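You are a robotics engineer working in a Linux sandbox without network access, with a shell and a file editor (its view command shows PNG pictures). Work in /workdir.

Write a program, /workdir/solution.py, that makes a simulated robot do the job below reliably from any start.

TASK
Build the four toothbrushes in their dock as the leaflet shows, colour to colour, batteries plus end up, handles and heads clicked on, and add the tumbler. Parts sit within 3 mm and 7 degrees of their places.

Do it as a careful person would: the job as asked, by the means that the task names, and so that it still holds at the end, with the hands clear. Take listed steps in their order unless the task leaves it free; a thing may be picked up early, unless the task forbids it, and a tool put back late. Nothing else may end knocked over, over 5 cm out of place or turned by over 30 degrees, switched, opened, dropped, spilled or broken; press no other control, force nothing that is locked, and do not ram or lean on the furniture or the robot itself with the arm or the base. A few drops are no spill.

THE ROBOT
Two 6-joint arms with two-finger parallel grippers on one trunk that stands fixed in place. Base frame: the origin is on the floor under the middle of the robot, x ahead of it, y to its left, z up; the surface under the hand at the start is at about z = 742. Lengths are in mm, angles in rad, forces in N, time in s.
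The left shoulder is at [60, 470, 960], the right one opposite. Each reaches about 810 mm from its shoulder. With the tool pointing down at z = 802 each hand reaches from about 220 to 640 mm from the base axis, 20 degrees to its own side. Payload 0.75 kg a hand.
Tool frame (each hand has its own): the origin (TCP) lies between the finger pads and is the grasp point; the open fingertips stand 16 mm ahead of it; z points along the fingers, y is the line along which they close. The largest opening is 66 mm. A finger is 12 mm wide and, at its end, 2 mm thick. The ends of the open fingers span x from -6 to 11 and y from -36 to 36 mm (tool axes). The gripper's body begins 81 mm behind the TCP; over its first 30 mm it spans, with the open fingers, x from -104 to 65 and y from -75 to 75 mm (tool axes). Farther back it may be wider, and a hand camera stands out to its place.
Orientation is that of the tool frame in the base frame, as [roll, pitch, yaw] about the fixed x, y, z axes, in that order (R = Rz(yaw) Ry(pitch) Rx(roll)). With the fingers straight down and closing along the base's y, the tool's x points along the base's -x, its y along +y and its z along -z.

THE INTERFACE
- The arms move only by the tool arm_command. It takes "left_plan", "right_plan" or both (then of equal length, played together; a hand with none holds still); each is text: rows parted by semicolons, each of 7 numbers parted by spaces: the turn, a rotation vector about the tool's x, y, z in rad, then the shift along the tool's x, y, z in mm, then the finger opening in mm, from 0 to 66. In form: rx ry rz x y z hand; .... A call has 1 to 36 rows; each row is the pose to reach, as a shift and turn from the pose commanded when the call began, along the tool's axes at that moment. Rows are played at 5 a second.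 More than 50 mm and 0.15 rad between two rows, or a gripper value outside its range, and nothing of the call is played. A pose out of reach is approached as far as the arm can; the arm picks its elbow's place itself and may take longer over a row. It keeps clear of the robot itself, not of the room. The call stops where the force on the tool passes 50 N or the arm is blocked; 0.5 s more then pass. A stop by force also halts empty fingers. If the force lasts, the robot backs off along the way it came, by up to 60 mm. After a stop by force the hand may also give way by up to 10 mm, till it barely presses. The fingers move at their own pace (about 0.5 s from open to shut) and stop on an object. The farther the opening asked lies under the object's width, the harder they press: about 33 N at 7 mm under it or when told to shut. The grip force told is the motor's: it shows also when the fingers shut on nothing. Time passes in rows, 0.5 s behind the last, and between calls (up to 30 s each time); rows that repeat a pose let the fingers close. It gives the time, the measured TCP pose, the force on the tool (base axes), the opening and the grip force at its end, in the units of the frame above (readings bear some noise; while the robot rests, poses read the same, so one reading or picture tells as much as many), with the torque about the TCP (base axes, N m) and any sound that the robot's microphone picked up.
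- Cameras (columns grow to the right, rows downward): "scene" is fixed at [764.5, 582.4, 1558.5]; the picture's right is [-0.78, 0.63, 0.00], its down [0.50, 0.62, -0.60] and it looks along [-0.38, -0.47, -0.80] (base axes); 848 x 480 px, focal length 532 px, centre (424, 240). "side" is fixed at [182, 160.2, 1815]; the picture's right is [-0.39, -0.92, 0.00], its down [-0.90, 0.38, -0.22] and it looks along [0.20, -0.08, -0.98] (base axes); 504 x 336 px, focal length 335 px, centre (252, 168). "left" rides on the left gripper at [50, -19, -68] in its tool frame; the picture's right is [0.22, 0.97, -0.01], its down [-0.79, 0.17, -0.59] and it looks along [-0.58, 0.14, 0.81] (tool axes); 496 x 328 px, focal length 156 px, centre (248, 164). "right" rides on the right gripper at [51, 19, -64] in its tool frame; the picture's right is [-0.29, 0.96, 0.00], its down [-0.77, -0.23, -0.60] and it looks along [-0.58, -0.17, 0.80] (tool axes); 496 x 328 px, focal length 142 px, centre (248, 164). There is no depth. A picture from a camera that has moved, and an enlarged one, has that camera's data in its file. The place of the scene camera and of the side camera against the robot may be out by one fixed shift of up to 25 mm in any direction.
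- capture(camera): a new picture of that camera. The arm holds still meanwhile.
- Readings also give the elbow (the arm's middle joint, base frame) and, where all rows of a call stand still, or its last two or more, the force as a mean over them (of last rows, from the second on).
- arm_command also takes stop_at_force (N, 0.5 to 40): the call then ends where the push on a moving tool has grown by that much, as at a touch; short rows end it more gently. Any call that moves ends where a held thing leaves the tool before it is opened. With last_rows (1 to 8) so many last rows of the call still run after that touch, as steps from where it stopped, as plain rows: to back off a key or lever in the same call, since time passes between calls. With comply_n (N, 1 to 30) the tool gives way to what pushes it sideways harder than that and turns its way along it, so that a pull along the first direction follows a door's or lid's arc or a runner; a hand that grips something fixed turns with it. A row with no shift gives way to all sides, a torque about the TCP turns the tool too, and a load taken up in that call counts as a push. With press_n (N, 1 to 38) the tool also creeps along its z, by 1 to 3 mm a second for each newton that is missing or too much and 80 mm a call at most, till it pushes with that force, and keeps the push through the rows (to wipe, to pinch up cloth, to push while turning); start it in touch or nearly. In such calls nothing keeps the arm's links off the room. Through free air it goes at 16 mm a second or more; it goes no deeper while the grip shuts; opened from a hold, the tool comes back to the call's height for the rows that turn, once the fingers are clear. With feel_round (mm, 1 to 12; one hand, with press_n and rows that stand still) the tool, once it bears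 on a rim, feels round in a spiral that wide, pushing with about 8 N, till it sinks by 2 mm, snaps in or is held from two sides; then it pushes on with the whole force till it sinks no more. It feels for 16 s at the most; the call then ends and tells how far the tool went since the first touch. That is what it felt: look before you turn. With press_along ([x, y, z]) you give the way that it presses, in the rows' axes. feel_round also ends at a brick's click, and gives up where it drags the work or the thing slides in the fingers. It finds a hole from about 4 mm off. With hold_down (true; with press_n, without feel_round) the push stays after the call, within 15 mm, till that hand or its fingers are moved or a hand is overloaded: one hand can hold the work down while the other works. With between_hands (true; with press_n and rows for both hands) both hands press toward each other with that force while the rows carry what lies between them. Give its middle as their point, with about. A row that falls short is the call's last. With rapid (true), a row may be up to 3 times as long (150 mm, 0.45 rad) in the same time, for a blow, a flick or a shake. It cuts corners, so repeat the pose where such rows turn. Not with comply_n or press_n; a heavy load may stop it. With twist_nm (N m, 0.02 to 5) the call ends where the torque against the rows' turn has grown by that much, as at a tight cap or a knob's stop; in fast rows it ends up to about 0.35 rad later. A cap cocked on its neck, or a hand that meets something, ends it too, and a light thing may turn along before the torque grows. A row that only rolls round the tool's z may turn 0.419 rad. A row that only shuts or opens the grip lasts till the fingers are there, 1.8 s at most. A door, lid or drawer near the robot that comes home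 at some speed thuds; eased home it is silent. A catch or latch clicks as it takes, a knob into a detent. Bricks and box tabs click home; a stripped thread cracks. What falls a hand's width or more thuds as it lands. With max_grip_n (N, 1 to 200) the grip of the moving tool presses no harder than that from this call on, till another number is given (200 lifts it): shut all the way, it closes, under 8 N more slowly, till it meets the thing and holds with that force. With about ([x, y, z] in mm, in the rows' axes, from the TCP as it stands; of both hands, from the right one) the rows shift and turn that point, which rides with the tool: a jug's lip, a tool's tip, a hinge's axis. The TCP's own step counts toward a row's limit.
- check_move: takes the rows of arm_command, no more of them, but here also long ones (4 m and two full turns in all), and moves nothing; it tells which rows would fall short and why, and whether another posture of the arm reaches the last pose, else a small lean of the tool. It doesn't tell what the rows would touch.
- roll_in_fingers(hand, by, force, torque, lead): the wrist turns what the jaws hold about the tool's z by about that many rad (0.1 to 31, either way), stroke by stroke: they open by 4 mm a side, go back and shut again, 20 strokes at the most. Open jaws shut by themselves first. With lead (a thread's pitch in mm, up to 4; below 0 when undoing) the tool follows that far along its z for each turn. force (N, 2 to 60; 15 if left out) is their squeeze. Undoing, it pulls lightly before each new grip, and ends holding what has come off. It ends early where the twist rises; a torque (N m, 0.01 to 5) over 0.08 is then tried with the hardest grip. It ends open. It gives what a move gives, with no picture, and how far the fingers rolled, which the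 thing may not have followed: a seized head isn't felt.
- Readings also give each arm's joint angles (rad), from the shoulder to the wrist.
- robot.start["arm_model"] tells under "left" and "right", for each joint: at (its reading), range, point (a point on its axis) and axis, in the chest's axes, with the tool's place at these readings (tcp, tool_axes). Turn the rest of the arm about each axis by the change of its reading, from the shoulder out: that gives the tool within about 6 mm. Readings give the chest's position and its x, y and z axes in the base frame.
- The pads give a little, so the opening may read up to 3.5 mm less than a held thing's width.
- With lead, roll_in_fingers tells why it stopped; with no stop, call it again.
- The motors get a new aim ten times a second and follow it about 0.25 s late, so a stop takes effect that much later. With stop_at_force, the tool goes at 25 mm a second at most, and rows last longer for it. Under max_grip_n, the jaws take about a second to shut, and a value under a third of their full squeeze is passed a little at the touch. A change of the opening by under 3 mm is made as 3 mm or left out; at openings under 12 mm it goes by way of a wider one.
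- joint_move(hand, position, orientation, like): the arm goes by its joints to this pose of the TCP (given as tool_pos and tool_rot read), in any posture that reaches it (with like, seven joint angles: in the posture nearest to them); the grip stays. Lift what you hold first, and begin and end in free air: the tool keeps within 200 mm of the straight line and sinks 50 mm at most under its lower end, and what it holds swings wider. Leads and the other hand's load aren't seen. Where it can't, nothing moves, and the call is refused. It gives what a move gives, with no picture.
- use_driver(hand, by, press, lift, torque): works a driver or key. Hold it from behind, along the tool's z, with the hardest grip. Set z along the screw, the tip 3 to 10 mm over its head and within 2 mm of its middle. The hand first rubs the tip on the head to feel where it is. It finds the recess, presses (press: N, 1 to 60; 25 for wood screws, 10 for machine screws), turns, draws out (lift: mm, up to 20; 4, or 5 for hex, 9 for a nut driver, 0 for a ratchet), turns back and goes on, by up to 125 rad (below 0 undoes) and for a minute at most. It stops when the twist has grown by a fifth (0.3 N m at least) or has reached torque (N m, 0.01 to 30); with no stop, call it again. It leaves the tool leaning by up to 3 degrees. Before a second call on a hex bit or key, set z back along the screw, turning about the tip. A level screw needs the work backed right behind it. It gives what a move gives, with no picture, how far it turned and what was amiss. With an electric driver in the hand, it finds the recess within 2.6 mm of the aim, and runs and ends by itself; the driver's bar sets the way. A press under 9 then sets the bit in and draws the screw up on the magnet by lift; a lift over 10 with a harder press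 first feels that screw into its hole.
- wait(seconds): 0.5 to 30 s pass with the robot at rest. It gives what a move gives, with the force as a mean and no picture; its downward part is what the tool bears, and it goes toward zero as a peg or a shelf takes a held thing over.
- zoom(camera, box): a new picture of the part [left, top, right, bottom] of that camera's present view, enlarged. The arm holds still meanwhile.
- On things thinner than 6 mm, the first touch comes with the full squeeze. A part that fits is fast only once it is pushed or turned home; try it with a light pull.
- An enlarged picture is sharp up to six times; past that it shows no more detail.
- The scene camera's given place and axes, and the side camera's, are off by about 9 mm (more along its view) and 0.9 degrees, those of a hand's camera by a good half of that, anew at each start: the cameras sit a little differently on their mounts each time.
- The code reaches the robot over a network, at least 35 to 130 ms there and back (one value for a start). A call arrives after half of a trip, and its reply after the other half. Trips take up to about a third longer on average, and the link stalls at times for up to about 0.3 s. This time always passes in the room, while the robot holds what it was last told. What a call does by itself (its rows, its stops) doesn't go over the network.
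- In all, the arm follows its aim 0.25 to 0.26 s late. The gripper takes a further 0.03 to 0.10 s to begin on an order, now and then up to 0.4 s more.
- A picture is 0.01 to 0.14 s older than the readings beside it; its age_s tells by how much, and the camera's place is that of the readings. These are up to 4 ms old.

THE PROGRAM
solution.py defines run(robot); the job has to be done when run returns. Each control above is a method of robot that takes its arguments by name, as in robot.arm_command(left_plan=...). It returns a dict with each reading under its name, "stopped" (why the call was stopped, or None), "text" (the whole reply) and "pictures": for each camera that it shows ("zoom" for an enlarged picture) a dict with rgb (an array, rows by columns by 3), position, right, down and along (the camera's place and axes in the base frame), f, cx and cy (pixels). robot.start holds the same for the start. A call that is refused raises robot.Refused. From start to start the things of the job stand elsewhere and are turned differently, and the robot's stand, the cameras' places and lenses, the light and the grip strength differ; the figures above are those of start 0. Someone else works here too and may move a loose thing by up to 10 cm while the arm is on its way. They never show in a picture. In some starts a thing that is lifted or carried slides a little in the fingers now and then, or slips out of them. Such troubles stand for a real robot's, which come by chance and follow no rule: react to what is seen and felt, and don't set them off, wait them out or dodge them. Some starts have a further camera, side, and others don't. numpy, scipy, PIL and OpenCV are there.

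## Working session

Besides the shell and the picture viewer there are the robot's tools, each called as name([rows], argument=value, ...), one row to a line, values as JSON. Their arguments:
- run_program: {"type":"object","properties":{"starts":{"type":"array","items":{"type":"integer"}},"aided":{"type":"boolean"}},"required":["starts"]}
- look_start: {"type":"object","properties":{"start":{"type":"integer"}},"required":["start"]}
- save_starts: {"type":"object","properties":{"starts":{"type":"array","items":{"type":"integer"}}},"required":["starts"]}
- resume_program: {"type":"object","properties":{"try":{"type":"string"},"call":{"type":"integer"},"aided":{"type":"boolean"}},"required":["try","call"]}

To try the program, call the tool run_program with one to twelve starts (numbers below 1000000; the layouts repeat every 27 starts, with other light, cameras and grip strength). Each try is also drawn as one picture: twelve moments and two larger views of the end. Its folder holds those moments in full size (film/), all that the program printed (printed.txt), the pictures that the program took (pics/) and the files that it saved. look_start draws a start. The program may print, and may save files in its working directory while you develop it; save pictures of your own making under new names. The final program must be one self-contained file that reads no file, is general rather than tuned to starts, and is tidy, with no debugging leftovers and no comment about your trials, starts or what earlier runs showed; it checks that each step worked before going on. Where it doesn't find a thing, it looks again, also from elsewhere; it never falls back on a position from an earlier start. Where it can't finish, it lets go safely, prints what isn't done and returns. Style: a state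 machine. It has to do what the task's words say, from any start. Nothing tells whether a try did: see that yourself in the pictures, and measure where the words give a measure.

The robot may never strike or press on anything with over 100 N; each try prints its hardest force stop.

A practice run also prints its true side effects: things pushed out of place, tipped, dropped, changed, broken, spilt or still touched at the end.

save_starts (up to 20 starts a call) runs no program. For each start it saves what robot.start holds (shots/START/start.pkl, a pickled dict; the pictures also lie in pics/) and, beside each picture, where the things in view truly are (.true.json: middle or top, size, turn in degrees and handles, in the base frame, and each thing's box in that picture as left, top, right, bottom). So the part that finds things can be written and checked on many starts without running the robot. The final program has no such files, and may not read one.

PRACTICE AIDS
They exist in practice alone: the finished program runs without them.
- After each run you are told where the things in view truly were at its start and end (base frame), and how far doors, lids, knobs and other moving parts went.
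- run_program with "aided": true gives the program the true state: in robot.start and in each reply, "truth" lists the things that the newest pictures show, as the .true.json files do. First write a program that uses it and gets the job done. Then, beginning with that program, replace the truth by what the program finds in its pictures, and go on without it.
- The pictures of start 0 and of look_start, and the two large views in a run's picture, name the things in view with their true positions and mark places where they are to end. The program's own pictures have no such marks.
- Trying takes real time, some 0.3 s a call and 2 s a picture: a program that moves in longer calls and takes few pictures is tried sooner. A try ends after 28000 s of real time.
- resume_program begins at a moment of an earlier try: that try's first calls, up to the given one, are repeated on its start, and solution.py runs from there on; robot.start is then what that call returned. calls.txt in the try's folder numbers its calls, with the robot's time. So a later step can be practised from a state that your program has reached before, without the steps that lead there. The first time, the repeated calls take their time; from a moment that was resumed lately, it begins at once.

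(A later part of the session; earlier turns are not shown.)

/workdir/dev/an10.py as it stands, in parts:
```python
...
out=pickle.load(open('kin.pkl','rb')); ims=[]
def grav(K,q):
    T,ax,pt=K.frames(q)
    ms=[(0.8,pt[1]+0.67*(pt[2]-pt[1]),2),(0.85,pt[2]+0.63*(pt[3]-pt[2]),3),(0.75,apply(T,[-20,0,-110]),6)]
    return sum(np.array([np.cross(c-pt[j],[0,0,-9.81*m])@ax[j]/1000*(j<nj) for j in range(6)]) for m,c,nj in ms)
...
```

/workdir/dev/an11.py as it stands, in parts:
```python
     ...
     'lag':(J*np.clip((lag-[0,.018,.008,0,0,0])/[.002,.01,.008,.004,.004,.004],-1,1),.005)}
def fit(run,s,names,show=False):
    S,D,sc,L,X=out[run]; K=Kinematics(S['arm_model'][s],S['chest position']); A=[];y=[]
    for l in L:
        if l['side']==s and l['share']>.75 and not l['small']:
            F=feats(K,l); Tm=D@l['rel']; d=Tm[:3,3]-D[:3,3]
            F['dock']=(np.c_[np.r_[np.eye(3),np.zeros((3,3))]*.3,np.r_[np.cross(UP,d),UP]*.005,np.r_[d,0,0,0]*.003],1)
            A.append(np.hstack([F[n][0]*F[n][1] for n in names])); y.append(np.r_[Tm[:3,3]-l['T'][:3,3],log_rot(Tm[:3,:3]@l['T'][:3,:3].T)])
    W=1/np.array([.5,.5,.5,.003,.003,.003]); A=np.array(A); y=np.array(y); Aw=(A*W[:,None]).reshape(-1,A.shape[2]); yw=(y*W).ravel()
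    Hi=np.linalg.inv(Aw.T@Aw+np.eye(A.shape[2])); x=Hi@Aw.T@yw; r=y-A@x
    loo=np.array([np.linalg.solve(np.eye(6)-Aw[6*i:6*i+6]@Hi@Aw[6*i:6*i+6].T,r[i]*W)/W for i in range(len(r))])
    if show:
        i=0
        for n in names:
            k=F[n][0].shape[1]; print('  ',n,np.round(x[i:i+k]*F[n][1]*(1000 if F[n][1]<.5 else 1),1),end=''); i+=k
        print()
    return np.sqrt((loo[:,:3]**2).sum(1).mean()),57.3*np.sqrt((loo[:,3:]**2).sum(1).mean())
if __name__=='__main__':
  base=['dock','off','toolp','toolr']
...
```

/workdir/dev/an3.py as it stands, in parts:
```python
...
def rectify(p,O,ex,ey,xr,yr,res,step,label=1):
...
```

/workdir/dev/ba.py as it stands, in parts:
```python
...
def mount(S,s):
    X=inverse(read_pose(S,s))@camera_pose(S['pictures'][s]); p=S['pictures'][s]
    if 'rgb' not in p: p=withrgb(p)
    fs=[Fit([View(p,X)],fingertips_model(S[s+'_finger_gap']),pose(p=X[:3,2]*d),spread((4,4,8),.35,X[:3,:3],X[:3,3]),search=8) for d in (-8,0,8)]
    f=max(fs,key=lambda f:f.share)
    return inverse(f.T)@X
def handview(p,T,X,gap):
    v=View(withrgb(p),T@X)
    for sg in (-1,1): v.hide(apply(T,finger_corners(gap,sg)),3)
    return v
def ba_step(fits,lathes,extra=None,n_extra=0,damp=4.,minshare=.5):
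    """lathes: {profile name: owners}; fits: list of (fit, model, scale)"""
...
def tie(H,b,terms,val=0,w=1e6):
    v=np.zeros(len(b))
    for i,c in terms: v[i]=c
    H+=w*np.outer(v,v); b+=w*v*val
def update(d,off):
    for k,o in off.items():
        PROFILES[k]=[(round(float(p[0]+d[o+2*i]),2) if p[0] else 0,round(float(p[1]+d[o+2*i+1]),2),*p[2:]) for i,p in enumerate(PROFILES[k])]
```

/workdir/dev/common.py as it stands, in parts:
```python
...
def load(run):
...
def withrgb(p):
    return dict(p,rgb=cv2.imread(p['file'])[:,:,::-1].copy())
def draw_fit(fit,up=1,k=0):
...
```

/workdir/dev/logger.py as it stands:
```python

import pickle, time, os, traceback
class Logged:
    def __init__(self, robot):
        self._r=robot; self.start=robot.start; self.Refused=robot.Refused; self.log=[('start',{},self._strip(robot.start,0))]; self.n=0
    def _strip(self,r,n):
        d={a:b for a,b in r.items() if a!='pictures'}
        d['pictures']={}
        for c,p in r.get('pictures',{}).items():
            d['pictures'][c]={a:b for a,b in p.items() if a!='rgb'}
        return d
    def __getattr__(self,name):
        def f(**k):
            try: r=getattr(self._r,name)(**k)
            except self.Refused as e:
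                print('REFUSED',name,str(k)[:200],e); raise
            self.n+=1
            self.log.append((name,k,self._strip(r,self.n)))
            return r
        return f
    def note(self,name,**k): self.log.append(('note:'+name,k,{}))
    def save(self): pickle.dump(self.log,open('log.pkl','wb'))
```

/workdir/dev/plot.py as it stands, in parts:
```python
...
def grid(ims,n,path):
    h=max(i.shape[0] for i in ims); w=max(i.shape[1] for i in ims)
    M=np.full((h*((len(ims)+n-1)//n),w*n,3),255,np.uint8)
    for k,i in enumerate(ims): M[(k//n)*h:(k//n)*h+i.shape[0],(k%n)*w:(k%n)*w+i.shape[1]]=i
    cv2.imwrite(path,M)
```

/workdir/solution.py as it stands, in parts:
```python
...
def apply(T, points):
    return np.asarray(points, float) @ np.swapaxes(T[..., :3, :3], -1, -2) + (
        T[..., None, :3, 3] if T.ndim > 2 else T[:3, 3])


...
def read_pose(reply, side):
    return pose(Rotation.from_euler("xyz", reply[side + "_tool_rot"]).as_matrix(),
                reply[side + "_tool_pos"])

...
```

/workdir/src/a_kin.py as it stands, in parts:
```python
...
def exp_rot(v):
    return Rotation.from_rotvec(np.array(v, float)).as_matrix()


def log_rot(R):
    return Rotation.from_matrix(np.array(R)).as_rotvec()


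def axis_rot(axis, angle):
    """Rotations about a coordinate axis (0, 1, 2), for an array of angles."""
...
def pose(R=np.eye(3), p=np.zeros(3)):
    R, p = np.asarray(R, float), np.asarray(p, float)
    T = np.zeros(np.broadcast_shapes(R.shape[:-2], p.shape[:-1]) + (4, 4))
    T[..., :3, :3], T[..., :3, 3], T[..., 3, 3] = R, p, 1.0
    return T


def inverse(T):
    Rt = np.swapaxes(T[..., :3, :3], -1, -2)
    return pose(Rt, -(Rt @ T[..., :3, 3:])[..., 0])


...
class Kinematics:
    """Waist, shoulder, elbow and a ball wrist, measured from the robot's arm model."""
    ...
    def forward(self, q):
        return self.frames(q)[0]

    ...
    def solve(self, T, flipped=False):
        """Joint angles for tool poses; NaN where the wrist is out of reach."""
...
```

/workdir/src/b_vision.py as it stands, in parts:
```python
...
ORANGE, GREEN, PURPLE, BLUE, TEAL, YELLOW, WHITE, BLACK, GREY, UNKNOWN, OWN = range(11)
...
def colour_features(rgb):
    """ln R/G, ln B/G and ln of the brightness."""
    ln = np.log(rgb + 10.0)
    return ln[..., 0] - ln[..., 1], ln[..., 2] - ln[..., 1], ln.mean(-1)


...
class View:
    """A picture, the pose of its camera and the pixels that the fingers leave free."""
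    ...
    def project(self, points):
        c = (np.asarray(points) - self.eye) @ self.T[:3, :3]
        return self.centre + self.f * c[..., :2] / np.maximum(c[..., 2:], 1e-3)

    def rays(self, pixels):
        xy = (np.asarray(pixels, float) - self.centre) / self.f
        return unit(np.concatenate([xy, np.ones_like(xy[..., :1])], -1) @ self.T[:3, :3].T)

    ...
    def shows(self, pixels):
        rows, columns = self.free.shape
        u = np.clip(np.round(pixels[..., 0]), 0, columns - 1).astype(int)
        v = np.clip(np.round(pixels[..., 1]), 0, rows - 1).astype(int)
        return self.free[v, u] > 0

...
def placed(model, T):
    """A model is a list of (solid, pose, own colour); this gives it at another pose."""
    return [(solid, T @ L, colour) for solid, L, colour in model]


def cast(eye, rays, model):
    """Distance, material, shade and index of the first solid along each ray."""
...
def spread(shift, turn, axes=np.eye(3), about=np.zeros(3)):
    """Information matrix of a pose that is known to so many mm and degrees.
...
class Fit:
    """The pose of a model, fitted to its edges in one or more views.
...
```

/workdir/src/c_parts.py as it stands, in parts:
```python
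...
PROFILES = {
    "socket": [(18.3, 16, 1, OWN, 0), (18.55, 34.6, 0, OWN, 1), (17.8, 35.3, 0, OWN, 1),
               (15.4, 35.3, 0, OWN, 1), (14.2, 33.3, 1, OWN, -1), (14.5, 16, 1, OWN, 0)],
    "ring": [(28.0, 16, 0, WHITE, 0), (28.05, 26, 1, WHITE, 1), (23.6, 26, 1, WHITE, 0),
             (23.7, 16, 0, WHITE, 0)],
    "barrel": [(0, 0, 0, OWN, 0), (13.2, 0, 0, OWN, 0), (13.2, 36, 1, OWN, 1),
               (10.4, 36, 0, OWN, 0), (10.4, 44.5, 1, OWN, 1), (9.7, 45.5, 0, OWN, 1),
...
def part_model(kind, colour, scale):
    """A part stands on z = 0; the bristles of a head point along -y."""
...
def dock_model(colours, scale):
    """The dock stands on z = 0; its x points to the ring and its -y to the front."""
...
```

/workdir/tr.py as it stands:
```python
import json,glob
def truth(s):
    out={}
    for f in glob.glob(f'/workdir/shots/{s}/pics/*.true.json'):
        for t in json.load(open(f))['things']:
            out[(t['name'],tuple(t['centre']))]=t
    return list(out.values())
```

```bash
cd /workdir/dev; python3 - <<'E'
import an11
from an11 import *
src=open('an11.py').read()
src=src[src.index('def fit('):src.index("if __name__")].replace("    return np.sqrt(","    if show: print(np.round(np.linalg.norm(loo[:,:3],axis=1),1))\n    return np.sqrt(")
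exec(src)
for run in out:
    for s in ('left','right'): fit(run,s,['dock','off','toolp','toolr','basep','baser'],True)
E
```

```text
   dock [-0.  -0.  -0.   0.4  1.7]   off [-20.3   0.7   4.8  50.2  -5.5  -6.3]   toolp [ 0.4 -0.1 -1. ]   toolr [3.9 4.8 1.6]   basep [-3.1 -1.3 -0.5]   baser [  4.6 -11.2]
[2.5 1.  0.3 1.5 1.2 0.7 1.2 2.8 1.2 1.4 1.6 0.5 1.2 1.8 0.9 1.4 0.9 0.4 0.7 1.  0.5 0.5 1.4 1.8 0.4 2.  0.3 0.6 1.1 0.7 0.7 0.5 0.3 1.1 0.5]
   dock [ 0.1 -0.   0.   0.9 -0.6]   off [ 7.9 -9.   4.  -5.8 41.9 -0.2]   toolp [-0.8 -0.   0.7]   toolr [ 0.5  3.1 -0.1]   basep [10.4 -3.8  1.2]   baser [1.3 7.5]
[1.7 3.2 1.8 0.8 1.1 1.6 0.9 0.5 1.6 0.9 0.5 1.6 1.1 1.2 0.4 4.1 0.7 1.9 3.2 3.  2.  2.6 2.4 0.8 0.6 3.1 0.4 1.1 0.9 1.2 1.5 1.1 1.9]
   dock [ 0.  -0.  -0.  -0.2  0.9]   off [  5.6  -6.9   3.8 -21.4   7.8  51.1]   toolp [ 0.4 -0.3 -0.6]   toolr [  0.2  -4.7 -12.8]   basep [ 1.5 -2.3 -2.3]   baser [ 6.8 -1.8]
[1.1 1.8 0.9 2.6 0.5 0.8 0.9 2.1 1.4 1.  1.3 1.1 0.7 1.7 1.2 1.2 0.6 0.3 2.1 1.  3.  1.6 2.2 0.9 0.4 1.  4.6 1.7 1.2 1.  1.7 0.3 1.7 2.6 0.8]
   dock [ 0.   0.  -0.   0.1 -1.5]   off [ 30.    7.4  -1.3 -89.9 -11.3  35. ]   toolp [ 0.5  0.6 -2.3]   toolr [ 4.  -7.3  8.7]   basep [ 0.   2.4 -1. ]   baser [-3.  -6.5]
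[1.2 0.6 2.  3.9 1.5 1.9 1.8 1.8 1.4 1.3 1.6 3.7 1.3 2.4 3.9 6.8 2.4 1.4 0.9 1.  0.9 1.9 2.1 0.3 0.8 1.  1.9 1.  0.8 1.8 1.3]
   dock [-0.   0.   0.   0.3  1.2]   off [-17.9   9.8  -2.2  60.5  -6.9  17.6]   toolp [-0.2  0.  -1. ]   toolr [ 1.  -0.2 -4.4]   basep [-1.   3.   0.9]   baser [-4.5 -5.3]
[1.3 0.9 0.4 1.5 0.3 1.6 0.5 1.1 0.4 1.1 1.7 3.4 0.6 1.1 0.5 0.9 0.8 1.1 2.  0.9 0.3 0.4 0.7 0.7 1.6 1.1 0.9 0.8 1.2 0.8 0.8 2.3 1.7 1.1]
   dock [-0.1 -0.  -0.  -0.1  1.3]   off [ -7.8   0.4   2.1  15.9 -37.6 -41.7]   toolp [ 0.3  0.2 -1. ]   toolr [ -0.2  -0.2 -10.4]   basep [-8.8 -0.4 -1. ]   baser [5.7 0.1]
[0.5 1.7 1.7 0.8 1.1 2.1 1.  0.3 1.  2.7 0.8 1.9 1.2 3.2 2.3 0.5 1.4 0.4 1.8 1.9 2.4 2.  1.  1.2 1.6 1.7 1.2 2.8 1.1 1.8 1.7 1.4 1.1 0.8]
```

```bash
cd /workdir/dev; cat > an12.py <<'E'
from an10 import *
from scipy.optimize import least_squares
SIG={'off':np.array([.03,.03,.03,.06,.06,.06]),'base':np.array([8,8,8,.01,.01,.001]),'tool':np.array([1,1,1,.007,.007,.007]),'dock':np.array([.003,.005]),'grav':np.full(6,.02),'lag':np.full(6,.005),'gsign':np.full(6,.005),'len':np.full(2,2.),'gain':np.full(6,.01),'f':np.array([.01])}
def tw(v): return pose(exp_rot(v[3:]),v[:3])
def fit(run,s,names,show=False):
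    S,D,sc,L,X=out[run]; K=Kinematics(S['arm_model'][s],S['chest position']); L=[l for l in L if l['side']==s and l['share']>.75]
    q=np.array([K.solve(l['T']) for l in L]); g=np.array([grav(K,a) for a in q]); lag=q-np.array([K.solve(l['C']) for l in L]); rel=np.array([l['rel'] for l in L])
    W=np.array([np.linalg.cholesky(np.linalg.inv(4*np.linalg.inv(l['info'])+np.linalg.inv(spread(.4,.1,about=l['rel'][:3,3])))).T*(.4 if l['small'] else 1) for l in L])
    sig=np.concatenate([SIG[n] for n in names]); u0,f0=K.upper,K.fore
    def unpack(x):
        P={n:np.zeros_like(SIG[n]) for n in SIG}; i=0
        for n in names: P[n]=x[i:i+len(SIG[n])]*SIG[n]; i+=len(SIG[n])
        return P
    def res(x):
        P=unpack(x); K.upper,K.fore=u0+P['len'][0],f0+P['len'][1]
        T=tw(P['base'])@K.forward(q*(1+P['gain'])+P['off']+P['grav']*g/[1,10,4,.5,.5,.1]+P['gsign']*np.tanh(g/[1,1,1,.05,.05,.02])+P['lag']*np.clip((lag-[0,.018,.008,0,0,0])/[.002,.01,.008,.004,.004,.004],-1,1))@tw(P['tool'])
        r=rel@X[s]; r[:,:3,3]*=1+P['dock'][0]; r=r@inverse(X[s])
        E=inverse(D@pose(axis_rot(2,P['dock'][1])))@T@inverse(r)
        return np.c_[E[:,:3,3],log_rot(E[:,:3,:3])]
    o=least_squares(lambda x:np.r_[(W@res(x)[...,None]).ravel(),x],np.zeros(len(sig)),loss='soft_l1',f_scale=2)
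    r=res(o.x)
    if show:
        P=unpack(o.x); print(run,s,'rms',np.sqrt((r**2).mean(0))*[1,1,1,57,57,57],'pred',np.median([np.sqrt(np.diag(np.linalg.inv(l['info']))) for l in L],0)*[1,1,1,57,57,57]); print('   ',' '.join(n+str(np.round(P[n]*np.where(SIG[n]<.5,1000,1),1)) for n in names[2:]))
    return o.cost
base=['off','base','tool','dock']
for names in [base]+[base+[k] for k in ('grav','lag','gsign','len','gain')]:
    print(names[4:],' '.join('%.0f'%fit(run,s,names) for run in out for s in ('left','right')))
for run in out:
    for s in ('left','right'): fit(run,s,base+['grav','lag','len'],True)
E
python3 an12.py
```

```text
[] 35 56 48 45 32 31
['grav'] 34 54 47 44 30 31
['lag'] 29 44 42 40 25 28
['gsign'] 34 55 47 45 28 31
['len'] 34 56 48 45 31 31
['gain'] 34 54 46 42 30 31
004_start0 left rms [0.43 0.32 0.44 0.3  0.17 0.1 ] pred [0.12 0.21 0.27 0.35 0.18 0.11]
    tool[ 0.3  0.  -0.8  4.   5.8  0.1] dock[-0.4  0.4] grav[-0.   0.8 -2.  -0.5 -1.4  0.6] lag[-0.1  0.1 -0.4 -1.1 -0.5 -0.9] len[0.9 0.8]
004_start0 right rms [0.53 0.52 0.5  0.43 0.35 0.19] pred [0.15 0.23 0.35 0.42 0.23 0.09]
    tool[-0.7  0.   0.4  0.4  0.7 -0. ] dock[-1.2 -1.8] grav[-0.  -0.6  4.8  0.3  0.3  0.7] lag[ 0.2 -0.3 -0.8 -2.  -0.5 -1.2] len[-0.   0.5]
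004_start1 left rms [0.45 0.45 0.51 0.33 0.16 0.1 ] pred [0.12 0.19 0.23 0.31 0.15 0.08]
    tool[-0.  -0.1 -0.2  1.  -3.1 -0.8] dock[-0.4  0.9] grav[-0.  -3.6  0.4  0.4 -0.4 -0.3] lag[0.1 0.3 0.5 1.  0.5 0.8] len[ 0.6 -0.2]
004_start1 right rms [0.48 0.52 0.35 0.67 0.25 0.17] pred [0.19 0.23 0.37 0.45 0.19 0.12]
    tool[-0.2  0.3 -0.4  3.7 -4.8  0.6] dock[ 0.3 -1. ] grav[ 0.  -4.1 -3.9 -0.4  0.6  1. ] lag[ 0.2 -0.1  0.7  1.3  0.6  0.6] len[ 0.1 -0.1]
004_start6 left rms [0.33 0.32 0.33 0.29 0.1  0.08] pred [0.12 0.23 0.28 0.42 0.17 0.07]
    tool[-0.1 -0.  -0.3  0.9 -0.3 -0.3] dock[-1. -0.] grav[-0.   0.4  1.6 -1.1 -0.1  0.8] lag[ 0.1 -0.2 -0.2 -1.1 -0.3 -0.9] len[0.3 1.1]
004_start6 right rms [0.61 0.66 0.85 0.34 0.18 0.14] pred [0.24 0.3  0.44 0.44 0.18 0.1 ]
    tool[-0.2  0.   0.3 -1.4  1.1 -0.7] dock[-1.5  1.8] grav[ 0.   1.3 -1.4  1.2  1.4  0.3] lag[ 0.  -0.2 -0.3 -0.7 -0.6 -0.9] len[0.3 0.4]
```

```bash
cd /workdir
cd dev; python3 - <<'E'
from common import *
from tr import truth
lo={};hi={}
for s in range(14):
    T=truth(s); L=[t for t in T if 'dock' in t['name']][0]['size'][0]
    for t in T:
        k=t['name'].split()[-1]; z=np.array(t['size'])
        lo[k]=np.maximum(lo.get(k,0),(z-.5)/((L+.5)/300)); hi[k]=np.minimum(hi.get(k,1e9),(z+.5)/((L-.5)/300))
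for k in lo: print(k,lo[k],hi[k])
E
cat > an13.py <<'E'
from ba import *
CO={n:i for i,n in enumerate(COLOUR_NAMES)}
HT=dict(barrel=45.5,battery=52,handle=99,head=74,tumbler=77.7)
def truepose(t,sc):
    k=t['name'].split()[-1]; R=axis_rot(2,np.radians(t['yaw']))
    return pose(R,np.array(t['centre'])-R[:,2]*HT[k]*sc/2)
V={}
for run in ('005_start12','005_start2'):
    log=load(run); S=log[0][2]; X={s:mount(S,s) for s in ('left','right')}; sc=S['truth'][0]['size'][0]/300
    for i,(n,k,r) in enumerate(log):
        if n in ('note:handpart','note:scenepart') and 'dock' not in k['t']['name']:
            t=k['t']; kind=t['name'].split()[-1]; p=log[i+1][2]['pictures']['zoom']; col=CO.get(t['name'].split()[0],0)
            v=View(withrgb(p)) if 'scene' in n else handview(p,read_pose(log[i-2][2],k['side']),X[k['side']],66)
            m=part_model(kind,col,sc); G=[truepose(t,sc)]
            if kind=='handle': G=[pose(R,np.array(t['centre'])-R[:,2]*49.5*sc) for R in axis_rot(2,np.arange(0,6.28,.26))@axis_rot(1,np.radians(93))]
            fs=[Fit([v],m,g,spread(12,(5,5,5),about=np.array([0,0,HT[kind]/2])),search=32) for g in G]; f=max(fs,key=lambda f:f.share)
            V.setdefault(kind,[]).append([v,col,sc,f.T])
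ims=[]
TIES=dict(barrel=([1,3,11,13,17,19],[(5,7),(14,16)]),battery=([1,3,7],[]),handle=([1,3,5,7,21,23],[(15,17),(16,18),(2,4)]),head=([1,3,9,11],[]),tumbler=([1,3,5,7,8,9,11],[]))
for kind in V:
    for it in range(7):
        fits=[]
        for v in V[kind]:
            m=part_model(kind,v[1],v[2]); f=Fit([v[0]],m,v[3],spread(12,5),search=3); fits.append((f,m,v[2]))
            if f.share>.4: v[3]=f.T
        if it in(0,6): print(kind,end=' ')
        else: sys.stdout=None
        H,b,off,n=ba_step(fits,{kind:[0],**({'brush':[1]} if kind=='head' else {})},minshare=.4 if it<2 else .55,damp=10.)
        sys.stdout=sys.__stdout__
        for i in TIES[kind][0]: tie(H,b,[(i,1)])
        for i,j in TIES[kind][1]: tie(H,b,[(i,1),(j,-1)])
        update(np.linalg.solve(H,b),off)
    print([[p[:2] for p in PROFILES[k]] for k in off])
    good=[f for f,_,_ in fits if f.share>.5]
    for f in (good[0],good[len(good)//3],good[-2]):
        im=draw_fit(f); P=f.edges[0].view.project(apply(f.T,f.edges[0].points)); c=(P.min(0)+P.max(0))/2; w=int(np.ptp(P,axis=0).max())+20
        ims.append(cv2.resize(cv2.getRectSubPix(im,(w,w),tuple(c)),(320,320)))
grid(ims[0::3]+ims[1::3]+ims[2::3],5,'../v/a.png')
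E
time python3 an13.py
```

```text
dock [299.04  87.87  34.98] [300.96  88.01  35.27]
barrel [26.72 26.72 45.29] [26.97 26.97 45.6 ]
battery [14.39 14.39 51.93] [14.54 14.54 52.15]
tumbler [55.67 54.3  77.65] [55.92 54.59 78.03]
handle [26.72 26.72 98.62] [26.97 26.97 99.03]
head [14.04 17.87 73.91] [14.1  17.99 74.31]
barrel share [0.6  0.69 0.74 0.8 ] mad 0.398776558765373
barrel share [0.75 0.79 0.82 0.85] mad 0.21817122955044377
[[(0, 0.0), (13.53, 0.0), (13.48, 36.82), (10.4, 36.82), (10.69, 44.28), (9.67, 45.5), (8.9, 45.5), (7.9, 44.25), (7.9, 5.0), (0, 5.0)]]
battery share [0.63 0.76 0.85 0.94] mad 0.22436915783055622
battery share [0.62 0.77 0.85 0.93] mad 0.2122723443721119
[[(0, 0.0), (7.12, 0.0), (7.24, 36.47), (7.28, 50.0), (0, 51.0)]]
tumbler share [0.65 0.7  0.75 0.85] mad 0.41077956879074995
tumbler share [0.85 0.88 0.92 0.93] mad 0.1417155007508603
[[(0, 0.0), (21.27, -0.0), (27.58, 77.5), (25.48, 77.5), (21.0, 3.0), (0, 3.0)]]
handle share [0.58 0.6  0.65 0.76] mad 0.4179170352427054
handle share [0.6  0.72 0.76 0.85] mad 0.1930549345623169
[[(0, 36.0), (11.04, 36.0), (11.04, -0.0), (13.11, 0.0), (13.09, 39.08), (12.03, 64.86), (10.93, 75.83), (7.37, 82.93), (2.97, 82.93), (2.97, 96.87), (1.16, 99.0), (0, 99.0)]]
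head share [0.24 0.49 0.52 0.6 ] mad 0.4044362199500308
head share [0.25 0.68 0.9  0.97] mad 0.18353476449615416
[[(0, 0.0), (6.93, 0.0), (7.11, 19.63), (4.19, 36.42), (3.31, 62.0), (0, 62.0)], [(0, -4.71), (4.31, -4.29), (6.97, -1.97), (6.95, 2.98), (6.1, 3.87), (6.15, 10.93), (3.94, 10.88), (0, 11.55)]]
real	0m26.461s
user	0m26.281s
sys	0m0.332s
```

View /workdir/v/a.png

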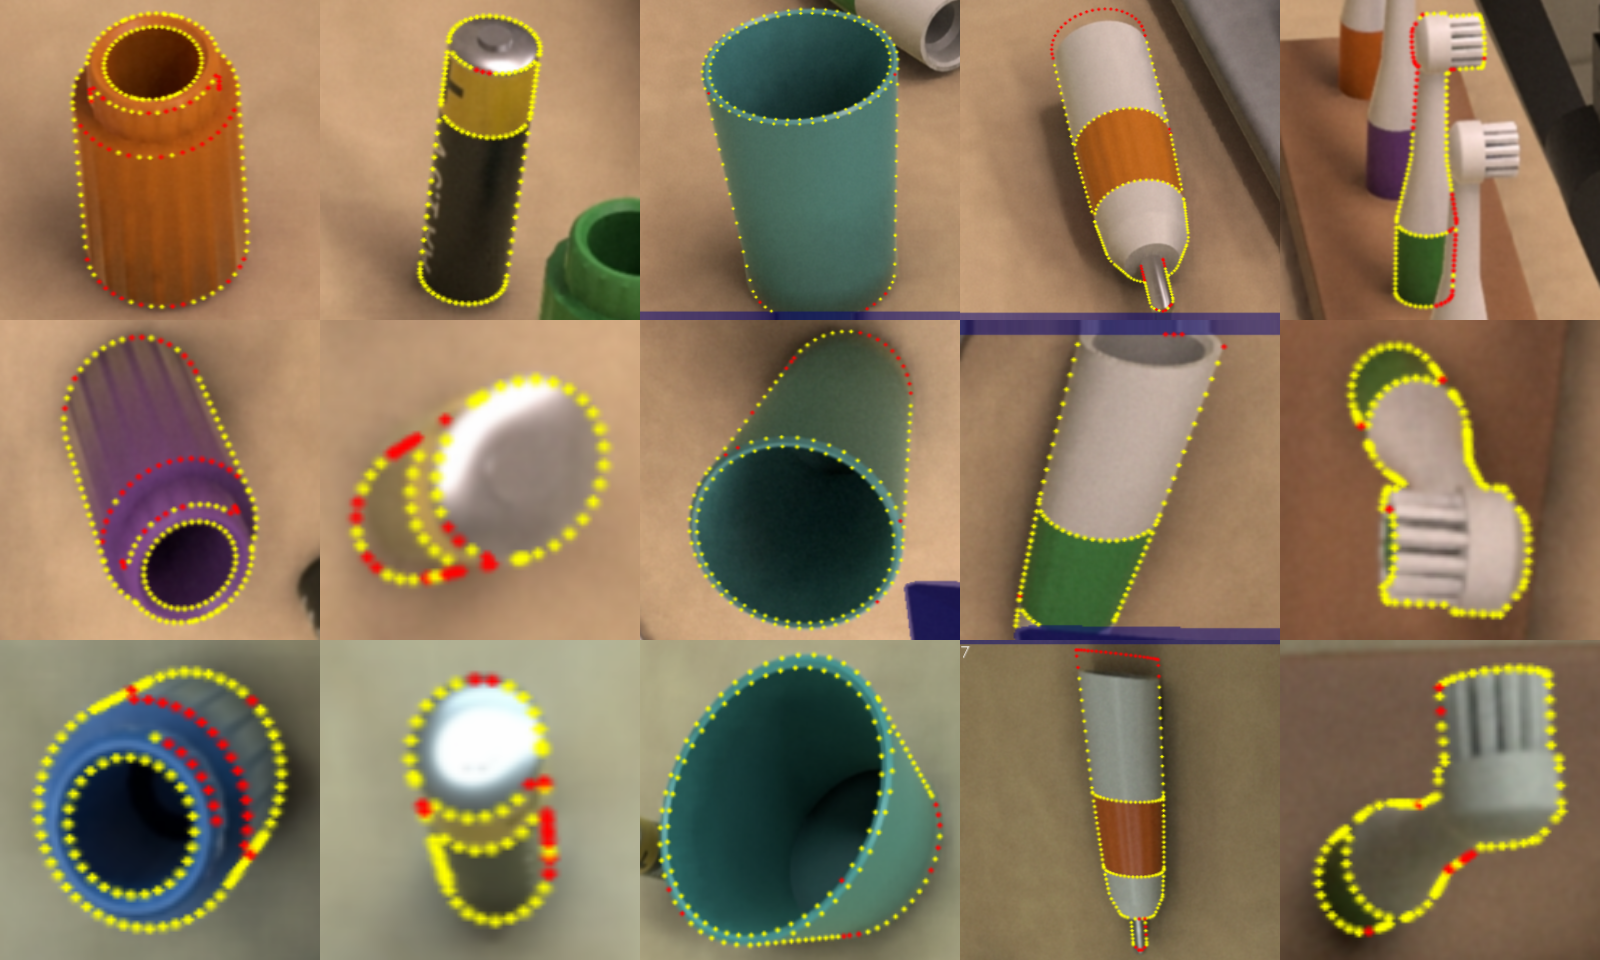

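```bash
cd /workdir; python3 - <<'E'
s=open('src/c_parts.py').read()
a=s.index('    "barrel"'); b=s.index('}\nPLATE')
s=s[:a]+'''    "barrel": [(0, 0, 0, OWN, 0), (13.3, 0, 0, OWN, 0), (13.3, 38, 1, OWN, 1),
               (10.5, 38, 0, OWN, 0), (10.6, 44.3, 1, OWN, 1), (9.7, 45.5, 0, OWN, 1),
               (8.9, 45.5, 0, OWN, 1), (7.9, 44.3, 1, OWN, -1), (7.9, 5, 0, OWN, -1),
               (0, 5, 0, OWN, 0)],
    "battery": [(0, 0, 0, GREY, 0), (7.15, 0, 1, BLACK, 0), (7.25, 36.5, 1, YELLOW, 0),
                (7.25, 50, 1, GREY, 0), (0, 51, 0, GREY, 0)],
    "handle": [(0, 36, 0, WHITE, -1), (11.3, 36, 0, WHITE, -1), (11.3, 0, 0, WHITE, 0),
               (13.4, 0, 0, WHITE, 0), (13.4, 36, 1, OWN, 0), (12.5, 63, 1, WHITE, 0),
               (11.3, 74.7, 0, WHITE, 0), (7.7, 82, 0, WHITE, 0), (3.0, 82, 0, GREY, 0),
               (3.0, 96.8, 0, GREY, 0), (1.3, 98.8, 0, GREY, 0), (0, 98.8, 0, GREY, 0)],
    "head": [(0, 0, 0, OWN, 0), (6.95, 0, 0, OWN, 0), (7.05, 19.6, 1, WHITE, 0),
             (4.2, 36.4, 0, WHITE, 0), (3.3, 62, 0, WHITE, 0), (0, 62, 0, WHITE, 0)],
    "brush": [(0, -4.5, 0, WHITE, 0), (4.3, -4.3, 0, WHITE, 0), (7, -2, 0, WHITE, 0),
              (7, 3, 0, WHITE, 0), (6.1, 3.2, 0, WHITE, 0), (6.15, 10.9, 0, WHITE, 0),
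              (3.9, 10.9, 1, OWN, 0), (0, 10.9, 0, OWN, 0)],
    "tumbler": [(0, 0, 0, TEAL, 0), (22, 0, 0, TEAL, 0), (27.7, 77.8, 1, TEAL, 1),
                (25.6, 77.8, 1, TEAL, -1), (20, 3, 0, TEAL, -1), (0, 3, 0, TEAL, 0)],
'''+s[b:]
open('src/c_parts.py','w').write(s)
E
cd dev; sed -i "s/^for kind in V:/for kind in ('barrel','handle','tumbler'):/; s/^grid(ims.*/grid(ims[:5],5,'..\/v\/a.png')/" an13.py; python3 an13.py
```

```text
barrel share [0.7  0.73 0.78 0.81] mad 0.27757450989076393
barrel share [0.76 0.79 0.82 0.87] mad 0.21618488753944895
[[(0, 0.0), (13.59, 0.0), (13.51, 36.98), (10.46, 36.98), (10.71, 44.46), (9.89, 45.5), (8.7, 45.5), (7.92, 44.43), (7.92, 5.0), (0, 5.0)]]
handle share [0.74 0.79 0.86 0.86] mad 0.31556164771449613
handle share [0.86 0.88 0.9  0.93] mad 0.16338301022011364
[[(0, 36.0), (11.87, 36.0), (11.87, 0.0), (13.64, -0.0), (13.61, 35.48), (12.53, 62.34), (11.35, 73.87), (7.6, 81.28), (3.09, 81.28), (3.09, 96.57), (1.14, 98.8), (0, 98.8)]]
tumbler share [0.84 0.86 0.88 0.93] mad 0.2043871578066885
tumbler share [0.85 0.87 0.92 0.94] mad 0.14632091986046136
[[(0, 0.0), (21.27, -0.0), (27.63, 77.8), (25.52, 77.8), (20.0, 3.0), (0, 3.0)]]
```

View /workdir/v/a.png

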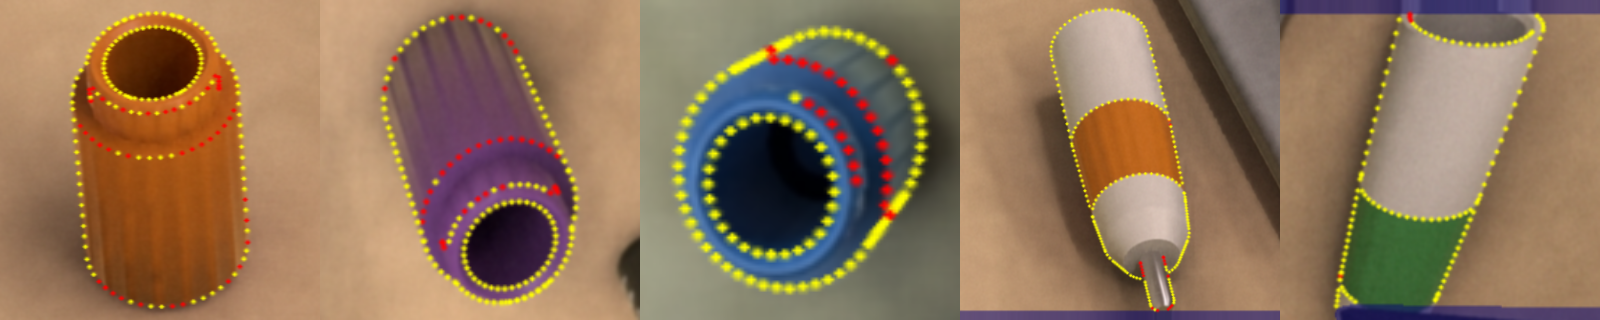

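```bash
cd /workdir; python3 - <<'E'
s=open('src/c_parts.py').read()
a=s.index('    "barrel"'); b=s.index('    "battery"')
s=s[:a]+'''    "barrel": [(0, 0, 0, OWN, 0), (13.5, 0, 0, OWN, 0), (13.45, 37, 0, OWN, 0),
               (10.55, 37, 0, OWN, 0), (10.65, 44.4, 0, OWN, 0), (9.8, 45.4, 0, OWN, 0),
               (8.7, 45.4, 0, OWN, 0), (7.9, 44.3, 1, OWN, -1), (7.9, 5, 0, OWN, -1),
               (0, 5, 0, OWN, 0)],
'''+s[b:]
a=s.index('    "handle"'); b=s.index('    "head"')
s=s[:a]+'''    "handle": [(0, 36, 0, WHITE, -1), (11.7, 36, 0, WHITE, -1), (11.7, 0, 0, WHITE, 0),
               (13.6, 0, 0, WHITE, 0), (13.57, 35.4, 1, OWN, 0), (12.5, 62.2, 1, WHITE, 0),
               (11.3, 73.7, 0, WHITE, 0), (7.6, 81.1, 0, WHITE, 0), (3.05, 81.1, 0, GREY, 0),
               (3.05, 96.3, 0, GREY, 0), (1.15, 98.5, 0, GREY, 0), (0, 98.5, 0, GREY, 0)],
'''+s[b:]
s=s.replace("(22, 0, 0, TEAL, 0), (27.7, 77.8","(21.3, 0, 0, TEAL, 0), (27.65, 77.8").replace("(25.6, 77.8, 1, TEAL, -1), (20, 3","(25.55, 77.8, 1, TEAL, -1), (19.5, 3")
open('src/c_parts.py','w').write(s)
E
cd dev; cat > an14.py <<'E'
from an3 import *
from ba import *
from tr import truth
ims=[]
for s in range(14):
    S=pickle.load(open(f'/workdir/shots/{s}/start.pkl','rb')); p=dict(S['pictures']['side'],file=f'/workdir/shots/{s}/pics/000_side.png'); z=truth(s)[0]['foot_top_z'][0]
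    ims.append(rectify(p,np.array([0,0,z]),np.array([0,-1.,0]),np.array([1.,0,0]),(-650,650),(50,1150),3.7,100,2))
grid(ims,5,'../v/a.png')
for run in ('004_start0','004_start6'):
    log=load(run); S=log[0][2]; X={s:mount(S,s) for s in ('left','right')}
    t=S['truth'][0]; D=pose(axis_rot(2,np.radians(t['yaw'])),[*t['centre'][:2],t['foot_top_z'][0]]); sc=t['size'][0]/300; m=dock_model((0,1,2,3),sc); L={'left':[],'right':[]}
    for i,(n,k,r) in enumerate(log):
        if n=='zoom' and i%3==0:
            s=k['camera']; r0=log[i-2][2]; T=read_pose(r0,s); v=handview(r['pictures']['zoom'],T,X[s],r0[s+'_finger_gap'])
            f=Fit([v],m,D,spread(10,4,about=apply(inverse(D),T[:3,3])),search=35)
            px=np.stack(np.meshgrid(np.arange(0,496,4),np.arange(0,328,4)),-1).reshape(-1,2); px=px[v.shows(px)]; _,mat,sh,_=cast(v.eye,v.rays(px),placed(m,f.T)); F=np.array(colour_features(v.rgb[px[:,1],px[:,0]])).T
            L[s].append([np.median(F[mat==c],0) if (mat==c).any() else [np.nan]*3 for c in (0,1,2,3,WHITE,GREY,UNKNOWN)])
    for s in L: print(run,s,np.nanmedian(L[s],0).ravel(),'std grey',np.nanstd(L[s],0)[5])
E
python3 an14.py
```

```text
numpy/lib/_nanfunctions_impl.py:1214: RuntimeWarning: Mean of empty slice
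  return np.nanmean(a, axis, out=out, keepdims=keepdims)
numpy/lib/_nanfunctions_impl.py:2015: RuntimeWarning: Degrees of freedom <= 0 for slice.
  var = nanvar(a, axis=axis, dtype=dtype, out=out, ddof=ddof,
Traceback (most recent call last):
  File "/workdir/dev/an14.py", line 18, in <module>
    for s in L: print(run,s,np.nanmedian(L[s],0).ravel(),'std grey',np.nanstd(L[s],0)[5])
                                                                    ~~~~~~~~~~~~~~~~~^^^
IndexError: invalid index to scalar variable.
```

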